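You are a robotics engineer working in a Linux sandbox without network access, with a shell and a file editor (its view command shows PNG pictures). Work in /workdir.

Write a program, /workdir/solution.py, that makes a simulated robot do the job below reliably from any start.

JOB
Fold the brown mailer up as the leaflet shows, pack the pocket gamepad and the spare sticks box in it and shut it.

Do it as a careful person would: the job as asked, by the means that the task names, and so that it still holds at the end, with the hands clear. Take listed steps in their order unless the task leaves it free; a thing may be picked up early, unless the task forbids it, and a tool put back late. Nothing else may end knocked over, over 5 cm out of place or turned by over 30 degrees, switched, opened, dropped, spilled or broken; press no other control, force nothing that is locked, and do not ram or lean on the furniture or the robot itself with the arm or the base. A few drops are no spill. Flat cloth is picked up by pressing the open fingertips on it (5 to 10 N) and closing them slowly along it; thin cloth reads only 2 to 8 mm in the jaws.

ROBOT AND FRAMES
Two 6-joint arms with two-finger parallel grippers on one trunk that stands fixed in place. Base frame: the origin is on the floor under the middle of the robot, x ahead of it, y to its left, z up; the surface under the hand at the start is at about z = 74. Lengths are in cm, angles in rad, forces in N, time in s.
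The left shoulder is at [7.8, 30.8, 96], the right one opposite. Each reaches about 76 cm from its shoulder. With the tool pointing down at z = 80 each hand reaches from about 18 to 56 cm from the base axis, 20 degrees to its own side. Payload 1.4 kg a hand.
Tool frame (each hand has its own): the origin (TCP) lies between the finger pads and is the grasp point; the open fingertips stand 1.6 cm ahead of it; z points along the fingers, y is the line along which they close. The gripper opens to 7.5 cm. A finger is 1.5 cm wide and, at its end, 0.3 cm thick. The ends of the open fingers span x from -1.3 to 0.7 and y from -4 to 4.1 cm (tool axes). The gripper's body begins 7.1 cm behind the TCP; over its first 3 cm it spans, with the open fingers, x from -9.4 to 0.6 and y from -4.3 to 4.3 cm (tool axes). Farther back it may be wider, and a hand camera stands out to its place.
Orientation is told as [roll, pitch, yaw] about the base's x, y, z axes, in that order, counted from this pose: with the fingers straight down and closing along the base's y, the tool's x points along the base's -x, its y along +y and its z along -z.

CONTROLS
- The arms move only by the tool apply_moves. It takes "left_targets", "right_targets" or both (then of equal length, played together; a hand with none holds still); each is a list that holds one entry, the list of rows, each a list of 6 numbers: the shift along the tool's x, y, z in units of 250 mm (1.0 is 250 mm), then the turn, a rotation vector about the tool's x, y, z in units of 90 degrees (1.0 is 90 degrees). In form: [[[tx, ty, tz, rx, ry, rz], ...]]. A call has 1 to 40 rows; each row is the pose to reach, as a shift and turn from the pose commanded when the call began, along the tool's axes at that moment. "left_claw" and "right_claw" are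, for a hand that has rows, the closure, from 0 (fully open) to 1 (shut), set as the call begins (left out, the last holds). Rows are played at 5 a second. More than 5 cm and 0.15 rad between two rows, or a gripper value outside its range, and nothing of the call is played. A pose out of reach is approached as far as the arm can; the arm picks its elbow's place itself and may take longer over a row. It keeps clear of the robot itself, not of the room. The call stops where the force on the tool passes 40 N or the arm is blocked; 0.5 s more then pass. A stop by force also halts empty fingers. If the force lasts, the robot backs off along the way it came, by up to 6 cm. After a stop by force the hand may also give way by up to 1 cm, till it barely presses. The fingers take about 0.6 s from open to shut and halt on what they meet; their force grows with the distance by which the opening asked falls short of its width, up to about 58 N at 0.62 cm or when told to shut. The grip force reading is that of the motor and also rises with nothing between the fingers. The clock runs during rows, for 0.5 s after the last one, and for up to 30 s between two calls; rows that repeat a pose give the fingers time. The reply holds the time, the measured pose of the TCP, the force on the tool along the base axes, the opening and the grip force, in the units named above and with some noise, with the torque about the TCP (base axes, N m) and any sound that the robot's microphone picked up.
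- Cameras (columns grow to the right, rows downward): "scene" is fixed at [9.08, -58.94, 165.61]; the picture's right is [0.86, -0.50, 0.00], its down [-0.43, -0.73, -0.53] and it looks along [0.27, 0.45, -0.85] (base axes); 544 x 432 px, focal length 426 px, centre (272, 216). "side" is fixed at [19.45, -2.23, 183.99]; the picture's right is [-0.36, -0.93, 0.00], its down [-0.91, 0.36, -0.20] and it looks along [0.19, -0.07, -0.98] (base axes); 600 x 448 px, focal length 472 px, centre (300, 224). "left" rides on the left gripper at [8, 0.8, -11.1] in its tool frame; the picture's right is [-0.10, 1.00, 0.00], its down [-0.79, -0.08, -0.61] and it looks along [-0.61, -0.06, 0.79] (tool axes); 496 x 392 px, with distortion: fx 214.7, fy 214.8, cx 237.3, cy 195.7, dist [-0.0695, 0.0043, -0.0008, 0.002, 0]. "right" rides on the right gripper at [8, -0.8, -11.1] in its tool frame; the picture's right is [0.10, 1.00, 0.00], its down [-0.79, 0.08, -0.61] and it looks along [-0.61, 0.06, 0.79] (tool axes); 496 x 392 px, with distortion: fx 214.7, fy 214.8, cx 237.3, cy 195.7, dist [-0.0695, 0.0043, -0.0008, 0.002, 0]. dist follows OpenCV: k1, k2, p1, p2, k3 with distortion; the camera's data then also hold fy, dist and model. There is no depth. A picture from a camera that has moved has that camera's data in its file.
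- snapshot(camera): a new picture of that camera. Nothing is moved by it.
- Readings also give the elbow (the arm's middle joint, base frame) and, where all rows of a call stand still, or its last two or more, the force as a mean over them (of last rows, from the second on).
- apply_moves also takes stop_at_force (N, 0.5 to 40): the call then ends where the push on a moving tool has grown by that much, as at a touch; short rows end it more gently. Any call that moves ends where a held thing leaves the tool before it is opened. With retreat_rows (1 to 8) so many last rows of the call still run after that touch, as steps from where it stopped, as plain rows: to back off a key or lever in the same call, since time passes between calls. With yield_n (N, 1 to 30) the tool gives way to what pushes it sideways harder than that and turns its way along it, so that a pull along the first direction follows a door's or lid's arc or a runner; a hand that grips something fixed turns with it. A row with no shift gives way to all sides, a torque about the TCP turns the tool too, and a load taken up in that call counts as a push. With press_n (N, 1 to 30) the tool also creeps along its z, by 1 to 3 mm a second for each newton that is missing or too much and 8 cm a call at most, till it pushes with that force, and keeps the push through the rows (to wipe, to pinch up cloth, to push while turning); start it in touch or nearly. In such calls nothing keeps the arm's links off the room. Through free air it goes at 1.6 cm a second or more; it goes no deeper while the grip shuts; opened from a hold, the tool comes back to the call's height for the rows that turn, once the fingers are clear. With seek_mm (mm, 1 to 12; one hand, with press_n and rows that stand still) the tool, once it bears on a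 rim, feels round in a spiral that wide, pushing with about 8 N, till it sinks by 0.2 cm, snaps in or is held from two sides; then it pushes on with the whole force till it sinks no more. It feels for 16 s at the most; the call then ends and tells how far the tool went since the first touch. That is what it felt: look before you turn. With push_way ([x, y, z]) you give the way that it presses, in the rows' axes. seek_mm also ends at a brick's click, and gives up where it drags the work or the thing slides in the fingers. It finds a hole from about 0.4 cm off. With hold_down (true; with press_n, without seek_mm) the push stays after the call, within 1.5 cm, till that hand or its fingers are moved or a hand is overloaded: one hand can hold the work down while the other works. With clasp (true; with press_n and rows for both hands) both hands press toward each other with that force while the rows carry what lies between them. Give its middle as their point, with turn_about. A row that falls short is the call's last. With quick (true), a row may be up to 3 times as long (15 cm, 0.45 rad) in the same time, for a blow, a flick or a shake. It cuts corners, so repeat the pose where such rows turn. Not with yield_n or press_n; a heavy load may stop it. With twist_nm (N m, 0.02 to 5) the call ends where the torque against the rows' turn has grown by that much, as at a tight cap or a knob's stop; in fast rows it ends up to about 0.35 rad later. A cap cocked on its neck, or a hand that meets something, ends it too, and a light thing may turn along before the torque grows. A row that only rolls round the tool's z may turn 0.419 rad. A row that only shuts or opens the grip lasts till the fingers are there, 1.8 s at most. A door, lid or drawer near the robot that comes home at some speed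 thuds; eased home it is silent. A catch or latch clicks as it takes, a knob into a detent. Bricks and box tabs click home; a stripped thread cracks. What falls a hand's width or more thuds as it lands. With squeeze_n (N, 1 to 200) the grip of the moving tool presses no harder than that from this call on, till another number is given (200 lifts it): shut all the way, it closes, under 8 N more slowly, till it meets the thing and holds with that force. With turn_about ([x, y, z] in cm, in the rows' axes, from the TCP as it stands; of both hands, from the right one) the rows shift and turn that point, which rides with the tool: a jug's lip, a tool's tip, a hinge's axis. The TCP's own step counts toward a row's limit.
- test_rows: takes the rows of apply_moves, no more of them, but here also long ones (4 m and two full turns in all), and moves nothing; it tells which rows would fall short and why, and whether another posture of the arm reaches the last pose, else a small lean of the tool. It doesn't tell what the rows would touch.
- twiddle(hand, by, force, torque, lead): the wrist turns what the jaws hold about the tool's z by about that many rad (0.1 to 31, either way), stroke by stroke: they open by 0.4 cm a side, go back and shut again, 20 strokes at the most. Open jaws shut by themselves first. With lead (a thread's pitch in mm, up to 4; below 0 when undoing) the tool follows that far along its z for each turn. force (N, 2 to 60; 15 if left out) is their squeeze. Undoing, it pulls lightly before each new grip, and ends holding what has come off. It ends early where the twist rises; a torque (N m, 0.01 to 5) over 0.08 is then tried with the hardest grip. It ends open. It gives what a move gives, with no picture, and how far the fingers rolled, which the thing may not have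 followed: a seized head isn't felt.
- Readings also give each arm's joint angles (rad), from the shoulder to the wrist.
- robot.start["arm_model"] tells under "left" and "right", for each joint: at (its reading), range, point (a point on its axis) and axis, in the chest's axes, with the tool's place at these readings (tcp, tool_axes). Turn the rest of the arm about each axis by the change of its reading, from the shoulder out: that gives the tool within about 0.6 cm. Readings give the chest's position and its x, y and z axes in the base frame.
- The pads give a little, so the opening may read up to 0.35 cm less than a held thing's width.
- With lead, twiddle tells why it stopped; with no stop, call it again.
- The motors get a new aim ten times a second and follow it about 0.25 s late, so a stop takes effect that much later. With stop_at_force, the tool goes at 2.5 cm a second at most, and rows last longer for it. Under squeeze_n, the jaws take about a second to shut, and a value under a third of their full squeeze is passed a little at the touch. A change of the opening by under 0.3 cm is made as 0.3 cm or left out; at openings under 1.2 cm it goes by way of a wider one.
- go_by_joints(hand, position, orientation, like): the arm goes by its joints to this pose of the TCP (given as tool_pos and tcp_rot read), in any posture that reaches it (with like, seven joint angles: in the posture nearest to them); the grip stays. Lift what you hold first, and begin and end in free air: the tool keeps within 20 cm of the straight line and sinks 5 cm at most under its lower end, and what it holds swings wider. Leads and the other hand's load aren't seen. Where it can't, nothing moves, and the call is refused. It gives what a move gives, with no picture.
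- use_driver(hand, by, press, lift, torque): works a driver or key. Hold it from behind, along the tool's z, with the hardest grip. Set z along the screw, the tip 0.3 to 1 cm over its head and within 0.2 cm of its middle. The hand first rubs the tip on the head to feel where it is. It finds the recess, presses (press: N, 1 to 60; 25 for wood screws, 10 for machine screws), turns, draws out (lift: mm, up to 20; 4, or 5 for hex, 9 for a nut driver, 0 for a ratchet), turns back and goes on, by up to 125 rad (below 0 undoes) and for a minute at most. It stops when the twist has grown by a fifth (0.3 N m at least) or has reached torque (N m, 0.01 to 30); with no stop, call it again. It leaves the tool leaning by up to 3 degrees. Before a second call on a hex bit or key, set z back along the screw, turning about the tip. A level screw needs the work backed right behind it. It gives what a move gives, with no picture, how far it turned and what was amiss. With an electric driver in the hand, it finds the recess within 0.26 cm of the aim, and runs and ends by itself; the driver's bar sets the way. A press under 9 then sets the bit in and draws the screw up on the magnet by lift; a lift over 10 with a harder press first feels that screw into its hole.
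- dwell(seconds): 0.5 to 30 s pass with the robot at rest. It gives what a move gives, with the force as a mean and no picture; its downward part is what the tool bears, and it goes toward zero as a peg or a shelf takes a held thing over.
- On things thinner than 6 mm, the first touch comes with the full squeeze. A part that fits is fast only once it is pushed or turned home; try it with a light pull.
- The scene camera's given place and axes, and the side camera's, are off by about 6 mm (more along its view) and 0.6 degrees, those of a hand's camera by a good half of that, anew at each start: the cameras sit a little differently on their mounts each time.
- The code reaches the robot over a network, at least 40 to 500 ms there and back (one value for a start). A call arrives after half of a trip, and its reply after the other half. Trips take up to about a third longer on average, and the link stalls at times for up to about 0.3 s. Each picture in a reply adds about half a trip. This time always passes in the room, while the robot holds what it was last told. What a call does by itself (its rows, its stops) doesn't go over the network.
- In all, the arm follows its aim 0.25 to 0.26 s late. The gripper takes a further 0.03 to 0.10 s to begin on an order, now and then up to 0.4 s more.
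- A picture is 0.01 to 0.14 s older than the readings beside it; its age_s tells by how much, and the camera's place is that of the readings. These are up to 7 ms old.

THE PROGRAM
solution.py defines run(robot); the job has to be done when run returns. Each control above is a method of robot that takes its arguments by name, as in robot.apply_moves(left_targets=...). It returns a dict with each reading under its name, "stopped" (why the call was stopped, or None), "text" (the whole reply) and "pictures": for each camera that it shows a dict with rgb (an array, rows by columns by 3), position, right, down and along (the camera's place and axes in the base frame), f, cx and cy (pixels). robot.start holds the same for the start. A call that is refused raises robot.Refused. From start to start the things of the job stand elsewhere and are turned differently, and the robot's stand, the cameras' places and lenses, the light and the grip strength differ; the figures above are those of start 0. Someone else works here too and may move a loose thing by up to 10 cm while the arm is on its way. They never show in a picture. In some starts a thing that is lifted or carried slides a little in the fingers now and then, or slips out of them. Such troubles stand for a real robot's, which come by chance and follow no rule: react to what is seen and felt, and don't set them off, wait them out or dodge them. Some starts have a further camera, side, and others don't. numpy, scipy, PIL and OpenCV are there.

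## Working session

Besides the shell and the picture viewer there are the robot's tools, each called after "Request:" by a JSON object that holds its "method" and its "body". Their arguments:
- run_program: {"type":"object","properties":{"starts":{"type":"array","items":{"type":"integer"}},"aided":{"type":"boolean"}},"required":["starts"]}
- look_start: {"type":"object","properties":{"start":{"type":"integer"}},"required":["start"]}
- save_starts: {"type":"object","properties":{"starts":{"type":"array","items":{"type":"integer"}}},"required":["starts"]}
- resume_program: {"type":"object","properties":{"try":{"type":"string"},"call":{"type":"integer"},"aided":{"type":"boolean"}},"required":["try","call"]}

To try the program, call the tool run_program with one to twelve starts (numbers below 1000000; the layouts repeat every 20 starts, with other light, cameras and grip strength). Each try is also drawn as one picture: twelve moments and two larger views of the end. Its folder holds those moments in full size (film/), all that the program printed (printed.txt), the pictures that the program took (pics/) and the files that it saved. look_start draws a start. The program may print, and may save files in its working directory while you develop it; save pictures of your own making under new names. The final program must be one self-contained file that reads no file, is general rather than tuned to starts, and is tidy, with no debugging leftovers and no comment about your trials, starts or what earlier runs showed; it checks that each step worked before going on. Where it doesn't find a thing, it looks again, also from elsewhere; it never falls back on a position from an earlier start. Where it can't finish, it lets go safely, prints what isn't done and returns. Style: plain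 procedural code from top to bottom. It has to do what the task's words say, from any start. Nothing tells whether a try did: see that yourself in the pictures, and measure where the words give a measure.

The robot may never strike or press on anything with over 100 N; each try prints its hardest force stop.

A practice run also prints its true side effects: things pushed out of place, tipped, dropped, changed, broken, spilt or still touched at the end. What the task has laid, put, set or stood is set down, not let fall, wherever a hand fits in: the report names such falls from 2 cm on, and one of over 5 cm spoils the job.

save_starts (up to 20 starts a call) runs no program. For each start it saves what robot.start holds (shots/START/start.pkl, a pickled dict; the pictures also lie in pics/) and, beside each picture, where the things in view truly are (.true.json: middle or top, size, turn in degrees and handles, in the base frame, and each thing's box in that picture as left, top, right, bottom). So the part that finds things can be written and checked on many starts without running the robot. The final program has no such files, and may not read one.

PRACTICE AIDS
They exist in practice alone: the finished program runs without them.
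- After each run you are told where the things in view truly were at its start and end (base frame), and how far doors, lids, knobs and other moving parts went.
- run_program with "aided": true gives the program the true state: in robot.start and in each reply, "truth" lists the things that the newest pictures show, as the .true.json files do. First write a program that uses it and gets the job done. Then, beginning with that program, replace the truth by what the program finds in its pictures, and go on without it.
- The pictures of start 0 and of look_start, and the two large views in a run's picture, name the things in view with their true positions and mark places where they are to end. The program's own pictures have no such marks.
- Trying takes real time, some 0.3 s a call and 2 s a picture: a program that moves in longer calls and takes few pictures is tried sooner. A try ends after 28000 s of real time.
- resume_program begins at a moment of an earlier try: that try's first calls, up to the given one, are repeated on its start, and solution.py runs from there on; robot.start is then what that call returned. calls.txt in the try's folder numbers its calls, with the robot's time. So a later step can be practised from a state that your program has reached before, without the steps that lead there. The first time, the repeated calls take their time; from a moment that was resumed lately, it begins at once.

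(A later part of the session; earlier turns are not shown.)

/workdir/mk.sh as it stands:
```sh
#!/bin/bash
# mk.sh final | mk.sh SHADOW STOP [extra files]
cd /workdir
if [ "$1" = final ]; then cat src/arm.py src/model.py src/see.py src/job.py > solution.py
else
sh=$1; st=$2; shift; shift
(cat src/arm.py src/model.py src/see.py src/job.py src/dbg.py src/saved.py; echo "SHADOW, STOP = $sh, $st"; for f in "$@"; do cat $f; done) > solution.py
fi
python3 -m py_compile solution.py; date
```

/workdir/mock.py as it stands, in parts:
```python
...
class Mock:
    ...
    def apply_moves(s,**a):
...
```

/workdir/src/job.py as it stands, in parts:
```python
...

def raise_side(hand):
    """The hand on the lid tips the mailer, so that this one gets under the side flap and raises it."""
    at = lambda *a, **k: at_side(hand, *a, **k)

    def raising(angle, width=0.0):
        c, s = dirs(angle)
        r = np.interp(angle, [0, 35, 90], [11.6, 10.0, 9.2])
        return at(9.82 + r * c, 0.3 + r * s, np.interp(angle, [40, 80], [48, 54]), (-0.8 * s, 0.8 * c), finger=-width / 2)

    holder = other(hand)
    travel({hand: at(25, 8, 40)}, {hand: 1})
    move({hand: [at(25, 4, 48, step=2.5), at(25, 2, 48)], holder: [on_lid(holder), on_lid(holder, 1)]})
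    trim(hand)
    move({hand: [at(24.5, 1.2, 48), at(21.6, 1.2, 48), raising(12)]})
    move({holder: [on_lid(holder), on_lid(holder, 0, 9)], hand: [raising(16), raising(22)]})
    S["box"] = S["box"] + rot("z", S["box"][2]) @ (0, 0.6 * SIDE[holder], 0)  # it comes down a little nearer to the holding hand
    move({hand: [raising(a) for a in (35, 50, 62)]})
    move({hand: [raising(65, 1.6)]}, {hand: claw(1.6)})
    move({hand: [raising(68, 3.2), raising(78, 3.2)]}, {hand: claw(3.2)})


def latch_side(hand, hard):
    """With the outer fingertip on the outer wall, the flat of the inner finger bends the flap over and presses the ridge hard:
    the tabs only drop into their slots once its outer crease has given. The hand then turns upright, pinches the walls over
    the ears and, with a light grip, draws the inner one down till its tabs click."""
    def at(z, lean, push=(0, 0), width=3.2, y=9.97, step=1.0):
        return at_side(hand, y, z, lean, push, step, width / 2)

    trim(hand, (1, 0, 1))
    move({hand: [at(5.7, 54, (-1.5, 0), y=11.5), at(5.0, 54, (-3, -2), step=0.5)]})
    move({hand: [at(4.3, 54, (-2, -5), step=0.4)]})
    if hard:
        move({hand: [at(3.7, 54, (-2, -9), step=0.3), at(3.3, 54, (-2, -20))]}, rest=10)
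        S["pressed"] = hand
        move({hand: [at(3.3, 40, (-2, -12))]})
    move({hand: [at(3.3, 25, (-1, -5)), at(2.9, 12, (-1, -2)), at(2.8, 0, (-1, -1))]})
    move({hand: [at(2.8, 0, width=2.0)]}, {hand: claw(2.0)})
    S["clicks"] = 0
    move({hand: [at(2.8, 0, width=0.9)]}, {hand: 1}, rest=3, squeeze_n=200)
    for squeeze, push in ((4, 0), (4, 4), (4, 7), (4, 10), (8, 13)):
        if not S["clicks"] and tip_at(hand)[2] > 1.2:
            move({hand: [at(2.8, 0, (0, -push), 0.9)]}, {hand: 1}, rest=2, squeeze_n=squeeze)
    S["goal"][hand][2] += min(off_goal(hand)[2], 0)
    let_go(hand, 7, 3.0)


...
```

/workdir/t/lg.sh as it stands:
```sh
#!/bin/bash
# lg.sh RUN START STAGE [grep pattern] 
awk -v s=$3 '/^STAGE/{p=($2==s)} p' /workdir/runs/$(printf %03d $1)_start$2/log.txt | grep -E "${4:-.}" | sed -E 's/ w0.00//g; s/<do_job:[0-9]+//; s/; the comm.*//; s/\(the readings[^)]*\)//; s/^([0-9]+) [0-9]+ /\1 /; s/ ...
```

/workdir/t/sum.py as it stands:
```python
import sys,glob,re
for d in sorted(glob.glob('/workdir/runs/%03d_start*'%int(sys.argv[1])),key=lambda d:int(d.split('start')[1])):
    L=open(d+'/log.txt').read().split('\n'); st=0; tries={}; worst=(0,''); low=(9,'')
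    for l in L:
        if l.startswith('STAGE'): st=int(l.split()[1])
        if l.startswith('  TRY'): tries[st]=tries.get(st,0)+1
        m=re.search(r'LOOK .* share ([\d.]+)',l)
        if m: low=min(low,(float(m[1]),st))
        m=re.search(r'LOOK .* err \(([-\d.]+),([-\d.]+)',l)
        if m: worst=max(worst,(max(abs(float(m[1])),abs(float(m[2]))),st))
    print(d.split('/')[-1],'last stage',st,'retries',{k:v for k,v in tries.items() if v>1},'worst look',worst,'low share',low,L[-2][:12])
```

View /workdir/runs/074_start20/film.png

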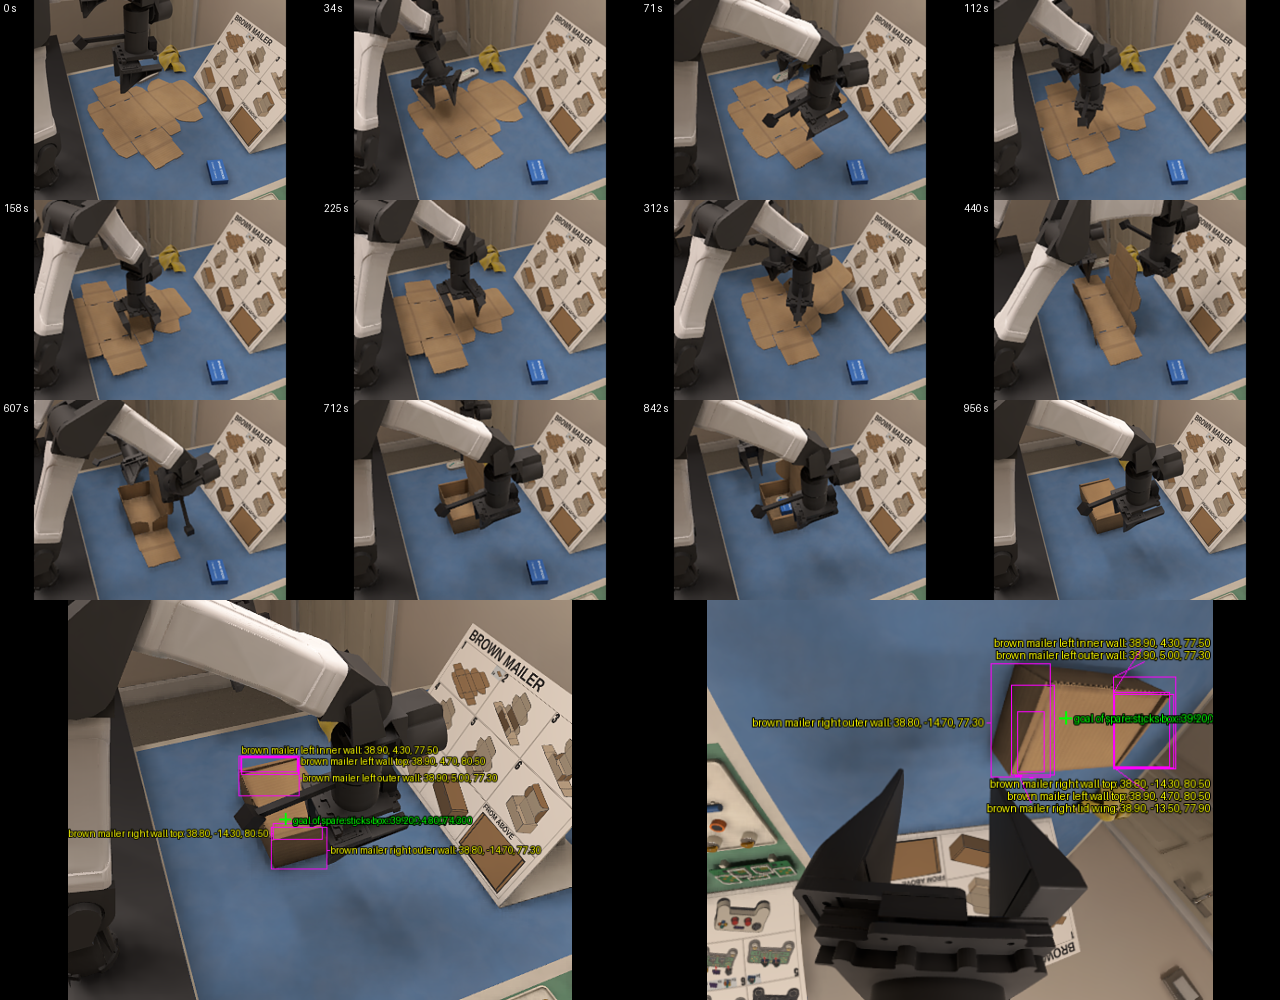

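```bash
cd /workdir; python3 t/sum.py 74; for s in 20 29 25 37 27; do echo == $s; W=190 t/lg.sh 74 $s 4 " crack:|press_on:72[0-9]|LOOK|TRY|NEST"; W=190 t/lg.sh 74 $s 7 " crack:|press_on:72[0-9]|LOOK|TRY|NEST"; done | grep -v "w7.[45].$" | cut -c1-175 | head -120
```

```text
074_start20 last stage 20 retries {3: 2, 4: 3, 6: 2, 7: 2, 12: 2} worst look (0.38, 17) low share (0.91, 20) END 954.8
074_start22 last stage 20 retries {6: 2, 7: 2, 10: 2, 17: 2} worst look (0.39, 17) low share (0.92, 20) END 847.2
074_start25 last stage 20 retries {3: 2, 6: 2, 7: 3, 10: 2, 13: 2} worst look (0.6, 17) low share (0.9, 20) END 989.5
074_start27 last stage 20 retries {7: 3} worst look (0.59, 13) low share (0.92, 17) END 818.4
074_start29 last stage 20 retries {3: 2, 4: 2, 6: 2, 7: 2, 12: 3} worst look (0.6, 12) low share (0.9, 20) END 852.6
074_start35 last stage 20 retries {3: 2, 6: 2, 7: 2, 11: 2} worst look (0.3, 13) low share (0.93, 20) END 960.8
074_start36 last stage 16 retries {3: 2, 6: 2, 7: 2, 16: 6} worst look (0.3, 16) low share (0.98, 7) END 649.9
074_start37 last stage 20 retries {7: 3, 13: 2} worst look (0.6, 13) low share (0.91, 20) END 820.8
== 20
 TRY 1
97 press_on:724<crack:959 | r(5.5,-11.3,1.0) off(-.2,0,-.0) F(0,-1,0) w7.50 
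98 press_on:727<crack:959 | r(5.3,-11.3,-.1) off(-.4,.0,-.3) F(0,0,27) w7.50 
99 crack:967 | r(5.2,-11.2,-.1) off(-.4,.1,-.3) F(3,0,26) w7.08 
100 crack:972 BOX(26.0,-5.4,2.0,1.0) err(1.8,.3,.1) back=33 backR=13 | r(2.1,-11.1,-.4) off(-1.9,.1,-.7) F(4,4,29) w6.30 
 LOOK [27, 28] share 1.00 box (26.0,-5.3,1.7) err (-.13,-.06,-.30) back=5/7 floor=0/-99
 TRY 2
109 press_on:724<crack:959 | r(5.3,-11.1,.8) off(-.4,.2,-.3) F(0,-0,2) w7.50 
110 press_on:727<crack:959 BOX(26.0,-5.2,2.0,.0) err(0,-.1,-.3) | r(5.5,-11.6,-.1) off(-.1,-.3,-.3) F(0,2,26) w7.50 
111 crack:967 | r(5.6,-11.5,-.1) off(0,-.2,-.3) F(3,2,25) w7.29 
112 crack:972 BOX(23.9,-5.7,2.0,1.0) err(2.1,.4,-.3) back=26 backR=3 | r(1.9,-11.6,-.1) off(-2.1,-.4,-.3) F(8,2,26) w6.37 right hand out of reach, approached as far as the arm
 LOOK [29, 30] share 1.00 box (23.9,-5.8,1.3) err (.01,-.06,-.66) back=5/7 floor=0/-99
 NESTED bring the mailer within reach (23.9,-5.8,1.3)
124 press_on:724<slide:924 | l(.6,12.5,1.0) off(-.4,.0,-.2) F(0,0,2) r(1.0,-12.6,1.1) off(0,-.1,-.1) F(-1,0,2) 
125 press_on:727<slide:924 BOX(23.9,-5.7,2.0,.0) err(.0,-.1,-.7) | l(1.1,12.6,.4) off(.1,.1,.1) F(-1,2,10) r(1.0,-12.3,.3) off(-.1,.2,.0) F(2,0,10) 
 LOOK [31, 32] share 0.99 box (26.6,-5.0,0) err (-.04,-.02,-.03) back=7/8 floor=0/-99
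135 press_on:724<slide:924 | l(.7,12.7,1.2) off(-.3,.2,0) F(1,1,2) r(1.0,-12.4,1.2) off(0,.1,0) F(0,-1,1) 
136 press_on:727<slide:924 BOX(26.5,-5.0,.0,.0) err(.1,0,-.0) | l(.7,12.8,.4) off(-.3,.3,.1) F(-3,0,13) r(.7,-12.6,.3) off(-.3,-.1,0) F(2,1,10) 
 LOOK [33, 34] share 1.00 box (26.9,-5.1,.3) err (-.16,-.10,.30) back=7/8 floor=0/-99
 TRY 3
146 press_on:724<crack:959 | r(5.5,-11.4,1.2) off(-.2,-.1,.1) F(1,-1,2) w7.47 
147 press_on:727<crack:959 BOX(27.0,-5.0,.0,.0) err(-.1,-.1,.3) | r(5.4,-11.3,-.1) off(-.3,0,-.3) F(-1,0,29) w7.47 
148 crack:967 | r(5.4,-11.4,-.1) off(-.3,-.1,-.3) F(2,1,26) w7.27 
149 crack:972 BOX(26.3,-5.1,1.0,1.0) err(.6,.0,-.7) back=46 backR=8 | r(3.1,-10.9,-.4) off(-.9,.4,-.6) F(6,3,25) w6.33 
 LOOK [35, 36] share 0.99 box (26.1,-4.8,.1) err (-.07,-.05,.12) back=10/12 floor=0/-99
 TRY 1
194 press_on:724<crack:959 | r(-6.1,-5.1,.8) off(-.1,-.1,-.3) F(0,-0,2) w7.50 
195 press_on:727<crack:959 | r(-6.5,-5.0,0) off(-.4,.0,-.2) F(2,1,24) w7.50 
196 crack:966 | r(-6.3,-5.0,.0) off(-.3,0,-.1) F(6,3,21) w7.50 
197 crack:967 | r(-6.2,-5.0,.1) off(-.3,0,-.1) F(-1,3,19) w7.08 
198 crack:972 BOX(37.6,-4.9,-1.0,.0) err(-.1,-.2,.1) front=9 | r(-4.3,-5.3,-.7) off(1.0,-.3,-1.0) F(-6,0,15) w3.08 
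 LOOK [43, 44] share 0.99 box (38.1,-4.9,-.9) err (.05,-.04,.13) back=39/38 front=9/9
 TRY 2
207 press_on:724<crack:959 | r(-6.4,-4.9,.9) off(-.4,.1,-.2) F(1,0,1) w7.45 
208 press_on:727<crack:959 | r(-6.2,-5.2,-.1) off(-.2,-.2,-.3) F(0,3,26) w7.47 
209 crack:966 | r(-6.2,-5.1,0) off(-.2,-.1,-.2) F(7,4,22) w7.41 
210 crack:967 | r(-6.3,-5.0,.0) off(-.3,.0,-.1) F(-3,0,22) w6.88 
211 crack:972 front=52 | r(-5.7,-5.5,.2) off(0,-.5,0) F(-5,3,19) w5.87 
 LOOK [45, 46] share 0.99 box (38.1,-5.1,-.9) err (.05,-.06,.13) back=40/38 front=23/21
== 29
 TRY 1
80 press_on:724<crack:959 | r(5.3,-11.2,1.2) off(-.4,.0,.1) F(-1,-1,2) w7.51 
81 press_on:727<crack:959 | r(5.6,-11.4,0) off(0,-.1,-.2) F(1,2,29) w7.48 
82 crack:967 | r(5.6,-11.2,.0) off(0,.1,-.1) F(3,1,27) w6.91 
83 crack:972 BOX(27.2,-3.8,3.0,1.0) err(.5,.1,-.4) back=3 | r(7.9,-11.1,1.7) off(.0,.0,.0) F(0,0,1) w5.97 stopped in row 17 (right hand): the force on the tool passed its limi
 LOOK [22, 23] share 0.99 box (26.8,-3.7,1.5) err (-.09,-.12,.46) back=3/3 floor=0/-99
 TRY 2
94 press_on:724<crack:959 | r(5.4,-11.1,1.0) off(-.3,.2,-.1) F(-1,0,2) w7.45 
95 press_on:727<crack:959 BOX(26.9,-3.6,1.0,.0) err(-.1,-.1,.5) | r(5.9,-11.7,.0) off(.2,-.4,-.2) F(2,3,28) w7.45 
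96 crack:967 | r(5.7,-11.6,.0) off(.1,-.3,-.2) F(3,3,29) w6.64 
97 crack:972 BOX(26.3,-3.8,1.0,1.0) err(.5,.1,.5) back=37 backR=15 outerR=2 | r(4.0,-11.2,-.2) off(-.5,.0,-.4) F(6,3,23) w6.08 
 LOOK [24, 25] share 1.00 box (26.4,-3.7,1.5) err (-.03,-.02,.46) back=6/9 floor=0/-99
 TRY 1
141 press_on:724<crack:959 | r(-6.4,-5.2,1.0) off(-.4,-.2,0) F(-2,-1,2) w7.51 
142 press_on:727<crack:959 | r(-6.2,-5.1,-.2) off(-.2,-.1,-.4) F(-1,3,28) w7.51 
143 crack:966 | r(-6.1,-4.9,.2) off(0,.1,.0) F(5,4,24) w7.45 
144 crack:967 | r(-6.1,-5.0,.2) off(-.1,.0,.0) F(-4,1,24) w7.10 
145 crack:972 front=42 | r(-5.5,-5.4,.1) off(-.1,-.4,-.1) F(-2,4,19) w6.13 
 LOOK [32, 33] share 0.99 box (37.4,-3.5,.9) err (-.04,-.07,-.07) back=38/38 front=15/16
 TRY 2
154 press_on:724<crack:959 | r(-6.3,-5.1,.8) off(-.3,-.1,-.3) F(0,-0,2) w7.51 
155 press_on:727<crack:959 | r(-6.2,-5.1,.1) off(-.2,-.1,-.1) F(0,2,26) w7.51 
156 crack:966 | r(-6.2,-5.0,.1) off(-.2,0,-.0) F(3,4,22) w7.51 
157 crack:967 | r(-5.9,-5.0,.2) off(.0,0,.0) F(-2,2,20) w6.80 
158 crack:972 front=59 | r(-5.4,-5.4,.1) off(-.1,-.4,-.1) F(-3,3,19) w5.64 
 LOOK [34, 35] share 0.98 box (37.4,-3.5,1.1) err (-.04,-.03,.11) back=38/37 front=27/26
== 25
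 TRY 1
84 press_on:724<crack:959 | r(5.6,-11.3,1.1) off(0,-.0,0) F(-2,-1,2) w7.49 
85 press_on:727<crack:959 | r(5.4,-11.4,.4) off(-.3,-.1,.3) F(0,0,31) w7.49 
86 crack:967 | r(5.4,-11.4,.4) off(-.3,-.1,.2) F(2,0,29) w7.30 
87 crack:972 back=40 backR=13 | r(4.4,-11.7,.3) off(.3,-.4,.0) F(10,-2,23) w6.50 
 LOOK [22, 23] share 1.00 box (28.1,-3.6,2.5) err (-.05,.03,-.47) back=9/10 floor=0/-99
 TRY 1
134 press_on:724<crack:959 | r(-6.3,-5.0,.8) off(-.3,0,-.2) F(-1,0,2) w7.49 
135 press_on:727<crack:959 | r(-6.0,-5.4,.3) off(.0,-.4,.1) F(-1,1,31) w7.49 
136 crack:966 | r(-5.9,-5.3,.4) off(.1,-.3,.2) F(2,2,25) w7.49 
137 crack:967 | r(-6.0,-5.0,.4) off(-.1,0,.2) F(-3,-1,22) w7.14 
138 crack:972 front=10 | r(-9.0,-5.3,2.4) off(.0,.0,.0) F(2,2,-1) w6.08 stopped in row 19 (right hand): the force on the tool passed its limit at 40 N 
 LOOK [30, 31] share 0.99 box (38.0,-3.4,.8) err (-.03,-.01,-.24) back=42/40 front=10/10
 TRY 2
149 press_on:724<crack:959 | r(-6.4,-4.8,.8) off(-.4,.2,-.3) F(0,0,1) w7.49 
150 press_on:727<crack:959 | r(-6.0,-5.6,.1) off(.0,-.6,-.1) F(-2,0,28) w7.49 
151 crack:966 | r(-5.9,-5.3,.4) off(.1,-.3,.2) F(4,1,25) w7.49 
152 crack:967 | r(-5.9,-5.3,.3) off(.1,-.3,.2) F(-6,1,25) w7.14 
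153 crack:972 BOX(38.7,-3.4,1.0,.0) err(-.7,0,-.2) front=45 | r(-4.7,-5.1,.3) off(.5,-.1,.1) F(-7,0,20) w5.78 
 LOOK [32, 33] share 0.99 box (39.0,-3.4,.9) err (.07,-.01,-.06) back=42/40 front=20/19
 TRY 3
162 press_on:724<crack:959 | r(-6.3,-4.7,1.0) off(-.3,.3,-.1) F(0,0,2) w7.49 
163 press_on:727<crack:959 | r(-6.2,-5.8,.0) off(-.2,-.8,-.2) F(-3,1,30) w7.49 
164 crack:966 | r(-6.0,-5.6,.4) off(0,-.6,.2) F(4,1,27) w7.49 
165 crack:967 | r(-5.9,-5.3,.4) off(.1,-.3,.3) F(-4,0,24) w6.73 
166 crack:972 BOX(39.0,-3.3,1.0,.0) err(0,-.1,-.1) front=59 | r(-5.3,-5.2,.4) off(.0,-.2,.2) F(-6,2,22) w5.36 
 LOOK [34, 35] share 0.99 box (39.1,-3.4,1.3) err (-.05,.05,.30) back=42/40 front=29/27
== 37
 TRY 1
107 press_on:724<crack:959 | l(5.6,11.3,1.0) off(-.1,.0,-.1) F(-1,0,2) w7.50 
108 press_on:727<crack:959 | l(5.4,11.4,.1) off(-.3,.1,0) F(0,-1,29) w7.50 
109 crack:967 | l(5.5,11.4,.1) off(-.2,.1,-.1) F(5,-1,28) w7.20 
110 crack:972 back=40 backL=14 | l(4.3,11.3,.3) off(.0,0,.1) F(9,-2,21) w6.75 
 LOOK [30, 31] share 1.00 box (27.8,6.4,-.3) err (.02,.02,-.30) back=8/10 floor=0/-99
 TRY 1
144 press_on:724<crack:959 | l(-6.0,5.1,1.1) off(0,.1,0) F(0,1,2) w7.50 
145 press_on:727<crack:959 | l(-6.1,5.1,.1) off(-.1,.1,-.1) F(0,-1,28) w7.50 
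146 crack:967 | l(-8.4,5.2,.3) off(.0,.0,.0) F(0,0,-0) w6.78 stopped in row 4 (left hand): the force on the tool passed its limit at 40 N 
 LOOK [36, 37] share 0.98 box (37.6,5.1,.3) err (.09,-.03,.35) back=40/39 front=2/1
 TRY 2
157 press_on:724<crack:959 | l(-6.1,5.2,.9) off(-.1,.2,-.1) F(0,0,2) w7.47 
158 press_on:727<crack:959 | l(-6.3,5.5,0) off(-.3,.5,-.2) F(-2,0,28) w7.47 
159 crack:966 | l(-6.2,5.5,.1) off(-.2,.5,0) F(1,-2,24) w7.47 
160 crack:967 | l(-6.1,5.3,.2) off(-.1,.3,.0) F(-5,1,21) w6.78 
161 crack:972 BOX(37.6,5.1,.0,.0) err(0,-.0,.3) front=41 | l(-5.7,5.6,.4) off(-.4,.6,.1) F(-3,-3,20) w5.95 
 LOOK [38, 39] share 0.99 box (37.6,5.2,.3) err (.09,-.01,.35) back=40/39 front=16/15
 TRY 3
170 press_on:724<crack:959 | l(-6.1,5.1,.9) off(-.1,.1,-.2) F(0,0,2) w7.50 
171 press_on:727<crack:959 | l(-6.3,5.4,.1) off(-.3,.4,-.1) F(0,-0,28) w7.50 
172 crack:966 | l(-6.2,5.3,.2) off(-.2,.3,.0) F(5,-3,22) w7.50 
173 crack:967 BOX(37.2,5.2,.0,.0) err(.4,0,.3) | l(-6.1,5.3,.2) off(-.2,.3,.0) F(-3,-2,21) w6.65 
174 crack:972 front=58 | l(-6.0,5.5,.4) off(-.6,.5,.2) F(-5,-3,22) w5.60 
```

```bash
cd /workdir && for p in "20 12" "29 12" "25 13" "37 13"; do echo == $p; W=165 t/lg.sh 74 $p " (latch_side|raise_side|fold_side):|LOOK|TRY|NEST" | sed -E 's/<fold_side:[0-9]+//; s/latch_side/L/; s/raise_side/R/' | awk '/TRY 1/{t=1} /TRY 2/{t=2} {print}' | head -42; done
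```

```text
== 20 12
 TRY 1
297 R:1140 BOX(38.1,-5.8,-2.0,8.0) err(-.2,.1,.4) back=82 outerR=2 | l(-3.9,25.1,2.0) off(-.6,.1,.0) F(-2,0,1) r(5.8,-9.0,13.7) off(.3,-.2,.7
298 R:1142 BOX(38.5,-6.5,-3.0,7.0) err(-.6,.8,1.4) innerL=4 outerL=6 topL=4 | l(-2.9,20.5,2.8) off(.4,-.1,.3) F(2,1,-2) 
299 R:1143 BOX(38.1,-6.1,-3.0,.0) err(-.2,.4,1.4) back=90 innerL=10 outerL=18 outerR=1 topL=11 | r(5.6,-7.9,11.9) off(.1,-.1,.4) F(2,-2,12) w
300 R:1145 innerL=6 outerL=60 | l(-2.8,14.4,8.8) off(.5,.0,0) F(0,2,-2) 
301 R:1146 backL=88 outerL=65 topL=9 | l(-2.7,13.8,9.1) off(.6,-.1,.2) F(0,0,1) w1.61 
302 R:1147 frontL=87 innerL=5 outerL=78 | l(-2.8,11.7,9.4) off(.5,-.1,-.1) F(-1,1,2) w3.20 
303 L:1158 backL=91 frontL=90 innerL=10 outerL=90 topL=55 | l(-3.4,10.1,5.0) off(-.1,.1,0) F(-3,7,5) w3.22 
304 L:1159 topL=74 | l(-3.5,10.2,4.4) off(-.2,.2,.1) F(0,0,6) w3.24 
305 L:1161 innerL=34 lid=-0 outerL=89 topL=94 | l(-4.0,10.1,3.0) off(-.7,.2,-.3) F(0,1,23) w3.38 
306 L:1163 front=86 innerL=43 topL=97 | l(-3.8,10.2,2.6) off(-.5,.2,-.7) F(1,0,8) w3.27 
307 L:1164 innerL=53 | l(-3.8,10.2,2.6) off(-.5,.3,-.2) F(-3,6,2) w3.22 
308 L:1165 innerL=87 topL=79 | l(-3.7,9.4,2.7) off(.0,.0,.0) F(0,-0,1) w2.05 stopped in row 1 (left hand): the held thing left the tool
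309 L:1165 | l(-3.7,10.4,2.6) off(-.4,.4,-.2) F(1,-1,0) w2.05 r(5.5,-7.3,11.7) off(.0,-.1,.2) F(3,-2,19) w0.23 
310 L:1167 innerL=111 lid=1 topL=69 | l(-3.6,10.3,2.7) off(-.3,.3,-.1) F(0,-1,0) w0.85 
311 L:1170 | l(-3.7,10.3,2.7) off(-.4,.4,-.1) F(0,-1,0) w0.85 
312 L:1170 | l(-3.7,10.2,2.7) off(-.4,.2,-.1) F(-1,1,7) w0.85 
313 L:1170 | l(-3.7,10.2,2.6) off(-.4,.2,-.2) F(-2,0,10) w0.85 
314 L:1170 | l(-3.7,10.1,2.6) off(-.4,.2,-.2) F(0,-1,14) w0.85 
315 L:1170 | l(-3.8,10.0,2.6) off(-.5,.1,-.2) F(-1,-1,19) w0.85 
 LOOK [57] share 0.99 box (38.4,-6.3,-3.4) err (.29,-.34,-.42) front=90/82 innerL=90/110 lid=2/1 outerL=90/90 topL=90/69
 TRY 2
323 fold_side:1180 | l(-3.5,12.8,4.8) off(-.2,-.2,.2) F(-1,1,0) w3.27 
324 L:1158 wingL=-14 | l(-1.5,10.9,5.3) off(1.8,.8,.3) F(-1,10,5) w3.22 
325 L:1159 wingL=-11 | l(-1.7,11.1,4.2) off(1.7,1.0,-.1) F(0,8,9) w3.27 
326 L:1161 | l(-2.2,10.8,3.5) off(1.1,.8,.2) F(1,6,26) w3.40 
327 L:1163 wingL=-13 | l(-2.3,10.9,4.5) off(1.1,.8,1.2) F(2,13,14) w3.29 
328 L:1164 innerL=84 topL=73 wingL=-1 | l(-4.1,10.2,2.2) off(-.8,.3,-.6) F(-2,4,1) w3.01 
329 L:1165 innerL=94 topL=74 | l(-3.7,10.3,2.4) off(-.4,.3,-.4) F(2,-3,-1) w2.02 
330 L:1167 innerL=111 topL=69 | l(-3.6,10.2,2.4) off(-.3,.3,-.4) F(1,-1,-2) w0.85 
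331 L:1170 | l(-3.6,10.2,2.4) off(-.3,.3,-.4) F(1,-3,0) w0.92 
332 L:1170 | l(-3.7,10.1,2.4) off(-.4,.2,-.4) F(0,0,5) w0.92 
333 L:1170 innerL=105 topL=75 | l(-3.7,10.1,2.4) off(-.4,.2,-.4) F(-1,0,8) w0.92 
334 L:1170 front=88 innerL=100 topL=80 | l(-3.8,10.1,1.8) off(-.5,.1,-1.0) F(0,-1,9) w0.94 heard: click, click 
 LOOK [58] share 0.99 box (38.3,-6.2,-3.8) err (.17,-.22,-.81) front=90/88 innerL=90/98 lid=2/1 outerL=90/90 topL=90/81
== 29 12
 TRY 1
244 R:1140 BOX(36.8,-3.7,-1.0,8.0) err(-.3,-.1,1.0) back=84 outerR=2 | l(-3.8,24.9,1.8) off(-.5,-.1,-.2) F(-2,0,2) r(5.6,-8.7,13.0) off(.1,.1
245 R:1142 BOX(37.1,-4.3,-2.0,7.0) err(-.6,.5,2.0) innerL=3 outerL=6 topL=4 | l(-2.9,21.0,3.0) off(.4,.3,.4) F(0,4,0) 
246 R:1143 BOX(36.8,-4.0,-1.0,.0) err(-.3,.2,1.0) back=91 innerL=10 lid=-0 outerL=17 outerR=1 topL=11 | r(5.4,-8.0,11.3) off(-.1,-.2,-.2) F(-
247 R:1145 frontL=83 innerL=6 outerL=61 topL=8 | l(-2.4,14.4,9.1) off(.9,.1,.3) F(2,1,-3) 
248 R:1146 outerL=66 | l(-2.7,13.8,9.4) off(.6,0,.4) F(0,1,3) w1.59 
249 R:1147 frontL=86 outerL=77 topL=6 | l(-2.9,12.0,9.5) off(.4,.2,.0) F(0,1,1) w3.19 
250 L:1158 backL=91 front=80 frontL=91 innerL=11 outerL=90 topL=49 | l(-3.5,10.2,5.1) off(-.2,.2,.1) F(-1,7,4) w3.21 
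251 L:1159 topL=57 | l(-3.6,10.1,4.7) off(-.3,.2,.4) F(0,2,10) w3.27 
252 L:1161 backL=89 front=82 innerL=48 outerL=88 topL=81 | l(-4.2,10.1,3.2) off(-.9,.2,-.1) F(3,0,21) w3.35 left hand out of reach, approache
 LOOK [46, 47] share 0.99 box (37.0,-3.9,-1.1) err (.15,.02,-.11) back=82/80 front=83/82 innerL=54/22 outerL=49/48 topL=3/41
 TRY 2
 LOOK [48] share 0.98 box (37.0,-3.9,-2.0) err (.05,.02,-.04) back=90/89 front=83/82
276 fold_side:1180 frontL=84 outerL=66 topL=50 | l(-3.4,13.1,4.9) off(-.1,.1,.3) F(1,2,-1) w3.19 
277 L:1158 backL=90 front=80 frontL=92 innerL=25 outerL=90 topL=51 | l(-3.6,9.7,4.8) off(-.3,-.3,-.2) F(2,2,2) w3.21 
278 L:1159 innerL=40 topL=70 | l(-3.7,9.8,3.8) off(-.4,-.2,-.5) F(0,1,6) w3.21 
279 L:1161 front=81 frontL=89 innerL=48 outerL=88 topL=80 | l(-4.5,9.5,3.2) off(-1.2,-.4,-.1) F(2,-1,23) w3.35 
280 L:1163 innerL=60 | l(-4.0,9.6,2.8) off(-.7,-.3,-.5) F(2,1,8) w3.27 
281 L:1164 innerL=68 lid=1 | l(-4.1,8.4,3.0) off(.0,.0,.0) F(1,0,-1) w3.21 stopped in row 4 (left hand): the held thing left the tool
282 L:1164 innerL=72 | l(-4.0,10.0,2.7) off(-.7,.1,-.1) F(-3,5,2) w3.21 r(5.7,-7.8,11.5) off(.1,-.1,0) F(1,0,10) w0.22 
283 L:1165 innerL=86 | l(-3.8,10.1,2.6) off(-.5,.2,-.2) F(1,-4,-1) w1.94 
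284 L:1167 BOX(37.1,-3.9,-2.0,.0) err(-.1,.0,0) innerL=112 outerL=90 topL=68 | l(-3.7,10.0,2.7) off(-.4,.0,-.1) F(2,-3,-1) w0.84 
285 L:1170 | l(-3.7,10.0,2.6) off(-.4,.1,-.2) F(2,-3,-1) w0.92 
286 L:1170 | l(-3.8,9.8,2.6) off(-.5,-.1,-.2) F(-1,-1,4) w0.92 
287 L:1170 innerL=109 topL=71 | l(-3.8,9.8,2.6) off(-.5,-.2,-.2) F(1,-2,10) w0.92 
288 L:1170 front=83 innerL=104 topL=76 | l(-4.1,9.8,2.0) off(-.8,-.1,-.8) F(0,-2,8) w0.95 
289 L:1170 innerL=102 topL=79 | l(-4.3,9.7,1.2) off(-1.0,-.2,-1.6) F(2,-3,7) w0.92 
 LOOK [49] share 0.99 box (36.8,-4.2,-2.2) err (-.00,-.39,-.22) front=90/83 innerL=90/103 lid=0/2 outerL=90/90 topL=90/76
 TRY 3
297 fold_side:1180 | l(-3.7,13.0,4.3) off(-.4,.1,-.3) F(2,0,-2) w3.29 
298 L:1158 wingL=-6 | l(-1.6,10.5,5.8) off(1.7,.4,.8) F(1,8,5) w3.29 
299 L:1159 wingL=-9 | l(-1.0,10.5,5.5) off(2.4,.5,1.2) F(-2,6,10) w3.32 
300 L:1161 front=87 innerL=93 topL=86 wingL=-2 | l(-3.4,9.8,3.3) off(-.1,-.2,0) F(4,-3,20) w3.24 heard: click, click 
301 L:1163 innerL=89 topL=91 | l(-3.6,10.0,2.6) off(-.3,.0,-.7) F(2,-2,4) w3.16 
302 L:1164 | l(-3.8,10.2,2.6) off(-.5,.2,-.2) F(-2,1,-1) w3.10 
303 L:1165 | l(-3.6,10.6,2.7) off(-.3,.7,-.1) F(2,-3,-1) w2.00 
304 L:1167 innerL=91 topL=89 | l(-3.6,10.2,2.7) off(-.3,.2,-.1) F(0,-2,0) w0.86 
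305 L:1170 | l(-3.6,10.2,2.7) off(-.3,.2,-.1) F(1,-2,0) w0.95 
306 L:1170 | l(-3.8,10.1,2.6) off(-.4,.2,-.2) F(-2,0,8) w0.95 
307 L:1170 | l(-3.8,10.1,2.6) off(-.5,.1,-.2) F(0,-1,9) w0.95 
308 L:1170 | l(-3.9,10.0,2.1) off(-.6,.1,-.7) F(1,-1,9) w0.95 
309 L:1170 | l(-3.9,9.9,1.8) off(-.6,.0,-1.0) F(1,-4,12) w0.95 
== 25 13
 TRY 1
 LOOK [48, 49] share 0.98 box (39.7,-4.0,1.3) err (.21,-.19,.30) lid=2/4
 LOOK [50] share 0.99 box (39.3,-3.7,1.7) err (.17,.12,-.31) lid=-1/3
304 R:1140 BOX(38.9,-3.2,2.0,5.0) err(.4,-.5,-.3) | r(-3.5,-25.2,1.8) off(-.2,-.2,-.2) F(-3,2,2) l(5.4,9.3,12.7) off(-.2,.5,-.3) F(2,0,-2) w0
305 R:1142 innerR=2 outerR=4 topR=2 | r(-3.4,-20.6,2.9) off(-.1,.0,.3) F(3,-4,-2) 
306 R:1143 BOX(38.5,-3.0,3.0,3.0) err(.8,-.7,-1.3) innerR=8 outerR=18 topR=9 | l(5.2,8.5,11.1) off(-.3,.7,-.4) F(0,0,12) w0.23 r(-3.2,-19.6,4
307 R:1145 innerR=5 outerR=61 topR=6 | r(-3.1,-14.1,8.8) off(.2,.2,.1) F(3,-2,-1) 
308 R:1146 outerR=65 | r(-3.4,-13.6,9.0) off(-.1,.3,.1) F(-1,0,2) w1.60 
309 R:1147 backR=88 outerR=78 | r(-3.3,-11.7,9.5) off(.0,.1,.1) F(4,-2,-2) w3.19 
310 L:1158 BOX(38.2,-2.8,1.0,1.0) err(1.0,-.3,.7) backR=90 frontR=90 innerR=9 lid=2 outerR=90 topR=24 wingL=2 wingR=-2 | r(-2.8,-10.7,5.5) of
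311 L:1159 topR=31 | r(-2.9,-10.5,5.2) off(.4,-.5,.9) F(-3,-11,14) w3.23 
312 L:1161 innerR=13 outerR=89 topR=99 wingR=-4 | r(-2.8,-10.1,4.1) off(.5,-.2,.8) F(-1,-6,25) w3.34 
313 L:1163 innerR=10 lid=0 | r(-3.2,-10.5,4.3) off(.1,-.5,1.0) F(1,-11,14) w3.19 
314 L:1164 BOX(38.5,-2.6,2.0,.0) err(.7,-.5,-.3) innerR=12 wingR=-2 | r(-3.0,-8.2,4.9) off(.0,.0,.0) F(-3,0,1) w3.23 stopped in row 3 (right 
 LOOK [51, 52] share 0.96 box (38.7,-2.8,2.6) err (.25,-.17,-.35) front=90/88 innerR=58/5 lid=0/2 outerR=50/50 topR=0/57
 TRY 2
 LOOK [53] share 0.99 box (38.7,-2.4,4.1) err (.35,.40,1.15) lid=-1/5
337 fold_side:1180 backR=88 outerR=73 topR=63 | r(-3.5,-13.0,4.8) off(-.2,-.1,.2) F(4,-2,0) w3.23 
338 L:1158 BOX(38.3,-2.7,3.0,.0) err(.4,.3,1.1) backR=90 frontR=90 lid=2 outerR=90 topR=71 wingR=-4 | r(-3.8,-10.1,4.6) off(-.5,-.1,-.4) F(-2
339 L:1159 innerR=13 topR=99 | r(-3.7,-10.1,3.6) off(-.4,-.2,-.7) F(-1,-1,6) w3.27 
340 L:1164 innerR=51 | r(-3.7,-10.2,2.7) off(-.4,-.3,-.1) F(-2,-2,3) w3.12 
341 L:1165 innerR=82 topR=83 | r(-3.6,-9.2,2.8) off(.0,.0,.0) F(0,-1,2) w1.90 stopped in row 1 (right hand): the held thing left the tool
342 L:1165 innerR=84 | l(5.5,7.0,11.3) off(-.1,-.2,-.2) F(2,2,13) w0.23 r(-3.6,-10.2,2.8) off(-.3,-.3,0) F(3,0,0) w1.86 
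343 L:1167 innerR=107 topR=73 | r(-3.5,-10.2,2.9) off(-.2,-.3,.1) F(2,1,0) w0.84 
344 L:1170 | r(-3.6,-10.2,2.9) off(-.2,-.3,.1) F(0,1,0) w0.91 
345 L:1170 innerR=100 topR=81 | r(-3.6,-10.2,2.9) off(-.3,-.2,.1) F(0,0,7) w0.95 heard: click, click 
 LOOK [54] share 0.99 box (38.6,-2.4,3.2) err (.23,.30,.22) front=90/89 innerR=90/98 lid=-2/4 outerR=90/90 topR=90/82
== 37 13
 TRY 1
 LOOK [53, 54] share 0.99 box (38.5,5.1,.7) err (.29,-.11,-.26) lid=-1/2
 LOOK [55] share 0.99 box (38.4,5.1,1.5) err (.27,-.01,.49) lid=-1/2
299 R:1140 BOX(38.0,5.5,2.0,4.0) err(.4,-.4,-.5) lid=2 | r(-3.4,-25.0,1.8) off(-.1,0,-.2) F(0,0,1) l(5.3,9.0,12.6) off(-.2,.2,-.4) F(0,0,-2) 
300 R:1142 BOX(38.3,5.7,2.0,4.0) err(.1,-.6,-.5) innerR=2 outerR=4 topR=2 | r(-3.3,-20.8,2.9) off(.0,-.2,.3) F(2,-2,-2) 
301 R:1143 BOX(38.0,5.4,2.0,2.0) err(.4,-.3,-.5) innerR=9 lid=3 outerR=19 topR=10 | l(5.6,8.0,11.4) off(.1,.2,-.1) F(3,2,13) w0.23 r(-3.3,-19
302 R:1145 frontR=86 innerR=6 outerR=60 | r(-3.2,-14.4,8.9) off(.1,-.1,.2) F(2,-1,-2) 
303 R:1146 outerR=65 | r(-3.1,-13.9,9.3) off(.2,0,.4) F(1,-1,2) w1.60 
304 R:1147 backR=88 frontR=88 outerR=79 topR=8 | r(-3.5,-11.6,9.5) off(-.3,.2,.1) F(1,-2,1) w3.20 
305 L:1158 BOX(38.0,5.5,2.0,.0) err(.4,.2,-.5) backR=90 frontR=90 innerR=10 lid=1 outerR=90 topR=56 wingR=-2 | r(-3.4,-10.1,4.9) off(-.1,-.2,
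306 L:1159 topR=78 | r(-3.3,-10.2,4.2) off(.0,-.2,-.1) F(-2,-1,7) w3.25 
307 L:1161 innerR=29 topR=98 | r(-3.5,-10.0,3.1) off(-.2,0,-.2) F(-1,-3,25) w3.38 
308 L:1163 innerR=42 | r(-3.2,-10.1,2.8) off(.1,-.2,-.5) F(2,-2,8) w3.17 
309 L:1164 innerR=53 | r(-3.4,-10.3,2.6) off(-.1,-.4,-.2) F(-4,-6,1) w3.12 
310 L:1165 innerR=85 outerR=89 topR=80 | r(-3.2,-9.4,2.9) off(.0,.0,.0) F(-1,0,-1) w2.00 stopped in row 1 (right hand): the held thing left t
311 L:1165 innerR=83 topR=83 | l(5.4,7.4,11.4) off(-.1,.2,-.1) F(1,2,15) w0.23 r(-3.2,-10.5,2.7) off(.1,-.5,-.1) F(1,0,2) w2.00 
312 L:1167 innerR=110 topR=70 | r(-3.3,-10.4,2.7) off(.0,-.4,-.1) F(1,2,0) w0.88 
313 L:1170 | r(-3.3,-10.4,2.7) off(.0,-.4,-.1) F(1,2,-2) w0.88 
314 L:1170 | r(-3.2,-10.3,2.8) off(.1,-.3,.0) F(-2,0,8) w0.88 
315 L:1170 | r(-3.2,-10.3,2.8) off(.1,-.3,.0) F(1,1,12) w0.88 
316 L:1170 | r(-3.1,-10.3,2.8) off(.2,-.3,.0) F(0,0,15) w0.88 
317 L:1170 | r(-3.2,-10.2,2.8) off(.1,-.3,0) F(-1,-1,19) w0.88 
 LOOK [56] share 0.98 box (38.4,5.6,2.6) err (.35,.17,.63) front=96/87 innerR=89/108 lid=-1/2 outerR=90/90 topR=100/70
 TRY 2
325 fold_side:1180 | r(-3.5,-13.0,4.5) off(-.2,.0,-.1) F(2,0,-1) w3.27 
326 L:1158 innerR=64 topR=57 | r(-3.5,-10.0,4.6) off(-.2,-.1,-.4) F(-1,-2,2) w3.27 
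327 L:1159 innerR=74 outerR=84 topR=59 | r(-3.7,-10.3,3.3) off(-.4,-.4,-1.0) F(0,0,6) w3.15 
328 L:1161 innerR=72 topR=61 | r(-3.8,-10.3,3.1) off(-.5,-.3,-.2) F(-2,-2,28) w3.15 
329 L:1163 innerR=77 outerR=87 topR=70 | r(-3.6,-10.3,2.5) off(-.3,-.3,-.8) F(0,1,6) w3.23 
330 L:1164 innerR=80 outerR=90 topR=73 | r(-4.0,-10.2,2.5) off(-.7,-.3,-.3) F(-3,-4,2) w3.20 
331 L:1165 innerR=89 topR=79 | r(-3.7,-10.3,2.6) off(-.4,-.4,-.2) F(2,4,-2) w1.95 
332 L:1167 innerR=111 topR=69 | r(-3.6,-10.2,2.6) off(-.3,-.3,-.2) F(2,2,0) w0.85 
333 L:1170 | r(-3.7,-10.2,2.6) off(-.3,-.3,-.2) F(0,1,1) w0.93 
334 L:1170 | r(-3.6,-10.2,2.7) off(-.3,-.2,-.1) F(-1,1,5) w0.93 
335 L:1170 innerR=106 topR=74 | r(-3.5,-10.2,2.6) off(-.2,-.2,-.2) F(0,0,9) w0.93 
336 L:1170 front=89 innerR=99 topR=81 | r(-3.5,-10.1,2.4) off(-.2,-.2,-.4) F(0,1,11) w0.95 heard: click, click 
 LOOK [57] share 0.99 box (38.6,5.4,2.3) err (.60,.08,-.73) front=89/89 innerR=90/98 lid=-1/2 outerR=90/90 topR=90/81
```

```bash
cd /workdir && sed -n 306,320p runs/074_start20/calls.txt | cut -c1-220; cat > t/x1.py <<'E'


def run(robot):
    def go(tag, **k):
        r = robot.apply_moves(left_targets=[[[0] * 6] * k.pop("n", 3)], **k)
        print(tag, r["left_opening"], r["left_grip_force"], r["stopped"], r["text"][-150:].replace("\n", " ") if "heard" in r["text"] else "")
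    print("start", robot.start["left_opening"], robot.start["left_grip_force"])
    go("sq4", left_claw=1.0, squeeze_n=4)
    go("sq4 again", left_claw=1.0, squeeze_n=4)
    go("sq4 0.99", left_claw=0.99, squeeze_n=4)
    go("sq4 0.94", left_claw=0.94, squeeze_n=4)
    for k in range(3):
        go("full", left_claw=1.0, squeeze_n=200, n=4)
        go("sq4", left_claw=1.0, squeeze_n=4)
    for w in (0.8, 0.85, 0.9, 0.95, 1.0):
        go("full", left_claw=1.0, squeeze_n=200, n=4)
        go("w%.2f" % w, left_claw=1 - w / 7.5, squeeze_n=200, n=4)
E
./mk.sh 0 99 t/x1.py
```

```text
306 576.4 s apply_moves
307 578.6 s apply_moves
308 580.5 s apply_moves
309 581.9 s apply_moves
310 583.4 s apply_moves
311 584.8 s apply_moves
312 586.1 s apply_moves
313 587.4 s apply_moves
314 588.8 s apply_moves
315 590.1 s apply_moves
316 591.4 s apply_moves
317 592.6 s apply_moves
318 593.9 s apply_moves
319 595.5 s apply_moves
320 596.7 s dwell
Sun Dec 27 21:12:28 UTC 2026
```

Request:
{"method": "resume_program", "body": {"try": "074_start20", "call": 310}}

```text
start 20: the program ran to its end; ended at 619 s after 20 calls; force stops 0; side effects: pk mailer lid is still touched; pk mailer right dust is still touched; pk mailer left side is still touched; pk mailer left inner is still touched; picture: runs/075_start20/film.png
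truly, at the start (base frame, cm): brown mailer middle [34.0, -6.4, 74.1], turned -78.0 degrees; pocket gamepad middle [46.7, 14.8, 74.8], turned -161.0 degrees; brown mailer inside top [34.4, -6.3, 74.3], turned -78.0 degrees; spare sticks box middle [49.3, -37.7, 75.0], turned -107.0 degrees; brown mailer right front ear middle [28.0, -20.0, 74.1], turned to -0.0 degrees (shut 90.0, open 0.0); brown mailer right outer wall middle [36.6, -19.2, 74.1], turned to -0.0 degrees (shut 90.0, open 0.0); brown mailer front wall middle [25.4, -8.2, 74.1], turned to 0.0 degrees (shut 90.0, open 0.0); brown mailer right wall top middle [37.4, -22.6, 74.1], turned to 0.0 degrees (shut 90.0, open 0.0); brown mailer right inner wall middle [38.1, -25.9, 74.1], turned to 0.0 degrees (shut 90.0, open 0.0); brown mailer right back ear middle [44.9, -16.4, 74.1], turned to 0.0 degrees (shut 90.0, open 0.0); brown mailer back wall middle [42.6, -4.6, 74.1], turned to -0.0 degrees (shut 90.0, open 0.0); brown mailer left front ear middle [23.0, 3.5, 74.1], turned to -0.0 degrees (shut 90.0, open 0.0); brown mailer left outer wall middle [31.3, 6.3, 74.1], turned to -0.0 degrees (shut 90.0, open 0.0); brown mailer right lid wing middle [53.3, -13.6, 74.1], turned to 0.0 degrees (shut 90.0, open 0.0); brown mailer left inner wall middle [29.9, 13.1, 74.1], turned to 0.0 degrees (shut 90.0, open 0.0); brown mailer lid middle [51.0, -2.8, 74.1], turned to -0.0 degrees (shut 90.0, open 0.0)
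truly, at the end (base frame, cm): brown mailer middle [38.1, -6.0, 74.2], turned -93.0 degrees; pocket gamepad middle [47.1, 23.9, 74.8], turned -179.0 degrees; brown mailer inside top [38.5, -6.0, 74.3], turned -93.0 degrees; spare sticks box middle [49.3, -37.7, 75.0], turned -107.0 degrees; brown mailer left front ear middle [35.1, 3.7, 77.4], turned to 89.5 degrees (shut 90.0, open 0.0); brown mailer right lid wing middle [43.3, -17.3, 86.0], turned to 0.3 degrees (shut 90.0, open 0.0); brown mailer left inner wall middle [38.6, 3.2, 77.5], turned to 105.0 degrees (shut 90.0, open 0.0); brown mailer left outer wall middle [38.6, 3.9, 77.3], turned to 89.8 degrees (shut 90.0, open 0.0); brown mailer left wall top middle [38.6, 3.5, 80.5], turned to 75.2 degrees (shut 90.0, open 0.0); brown mailer left back ear middle [41.8, 3.4, 77.2], turned to 89.5 degrees (shut 90.0, open 0.0); brown mailer lid middle [43.9, -6.3, 85.9], turned to 2.8 degrees (shut 90.0, open 0.0); brown mailer front wall middle [32.1, -5.7, 77.3], turned to 84.3 degrees (shut 90.0, open 0.0); brown mailer right back ear middle [40.9, -15.8, 77.2], turned to 85.8 degrees (shut 90.0, open 0.0); brown mailer tuck flap middle [43.7, -6.2, 94.2], turned to -0.0 degrees (shut 90.0, open 0.0); brown mailer left lid wing middle [44.4, 4.8, 86.0], turned to 0.1 degrees (shut 90.0, open 0.0); brown mailer back wall middle [43.8, -6.2, 77.3], turned to 88.1 degrees (shut 90.0, open 0.0)
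truly, parts that move: brown mailer right front ear turns from 90 (shut) to 0 (open) degrees: -0 at the start, -27.9 to 149.7 on the way, 84.6 at the end; brown mailer right outer wall turns from 90 (shut) to 0 (open) degrees: -0 at the start, -0 to 2.1 on the way, 0.7 at the end; brown mailer front wall turns from 90 (shut) to 0 (open) degrees: 0 at the start, 0 to 147.2 on the way, 84.3 at the end; brown mailer right wall top turns from 90 (shut) to 0 (open) degrees: 0 at the start, 0 to 0.8 on the way, 0.7 at the end; brown mailer right inner wall turns from 90 (shut) to 0 (open) degrees: 0 at the start, -0.1 to 0 on the way, -0.1 at the end; brown mailer right back ear turns from 90 (shut) to 0 (open) degrees: 0 at the start, -0.8 to 152 on the way, 85.8 at the end; brown mailer back wall turns from 90 (shut) to 0 (open) degrees: -0 at the start, -0 to 92.8 on the way, 88.1 at the end; brown mailer left front ear turns from 90 (shut) to 0 (open) degrees: -0 at the start, -27.9 to 151 on the way, 89.5 at the end
start 0.85 38.4
sq4 0.85 38.6 None 
sq4 again 0.85 38.7 None 
sq4 0.99 0.85 38.8 None 
sq4 0.94 0.85 38.8 None 
full 0.85 38.3 None 
sq4 0.85 38.6 None 
full 0.85 38.5 None 
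sq4 0.85 39.0 None 
full 0.85 39.0 None 
sq4 0.85 38.7 None 
full 0.85 39.4 None 
w0.80 0.85 39.0 None 
full 0.85 38.9 None 
w0.85 0.9 18.7 None 
full 0.9 19.0 None 
w0.90 0.92 11.2 None 
full 0.85 57.9 None 
w0.95 1.01 7.0 None 
full 0.85 49.2 None 
w1.00 0.94 2.4 None
```

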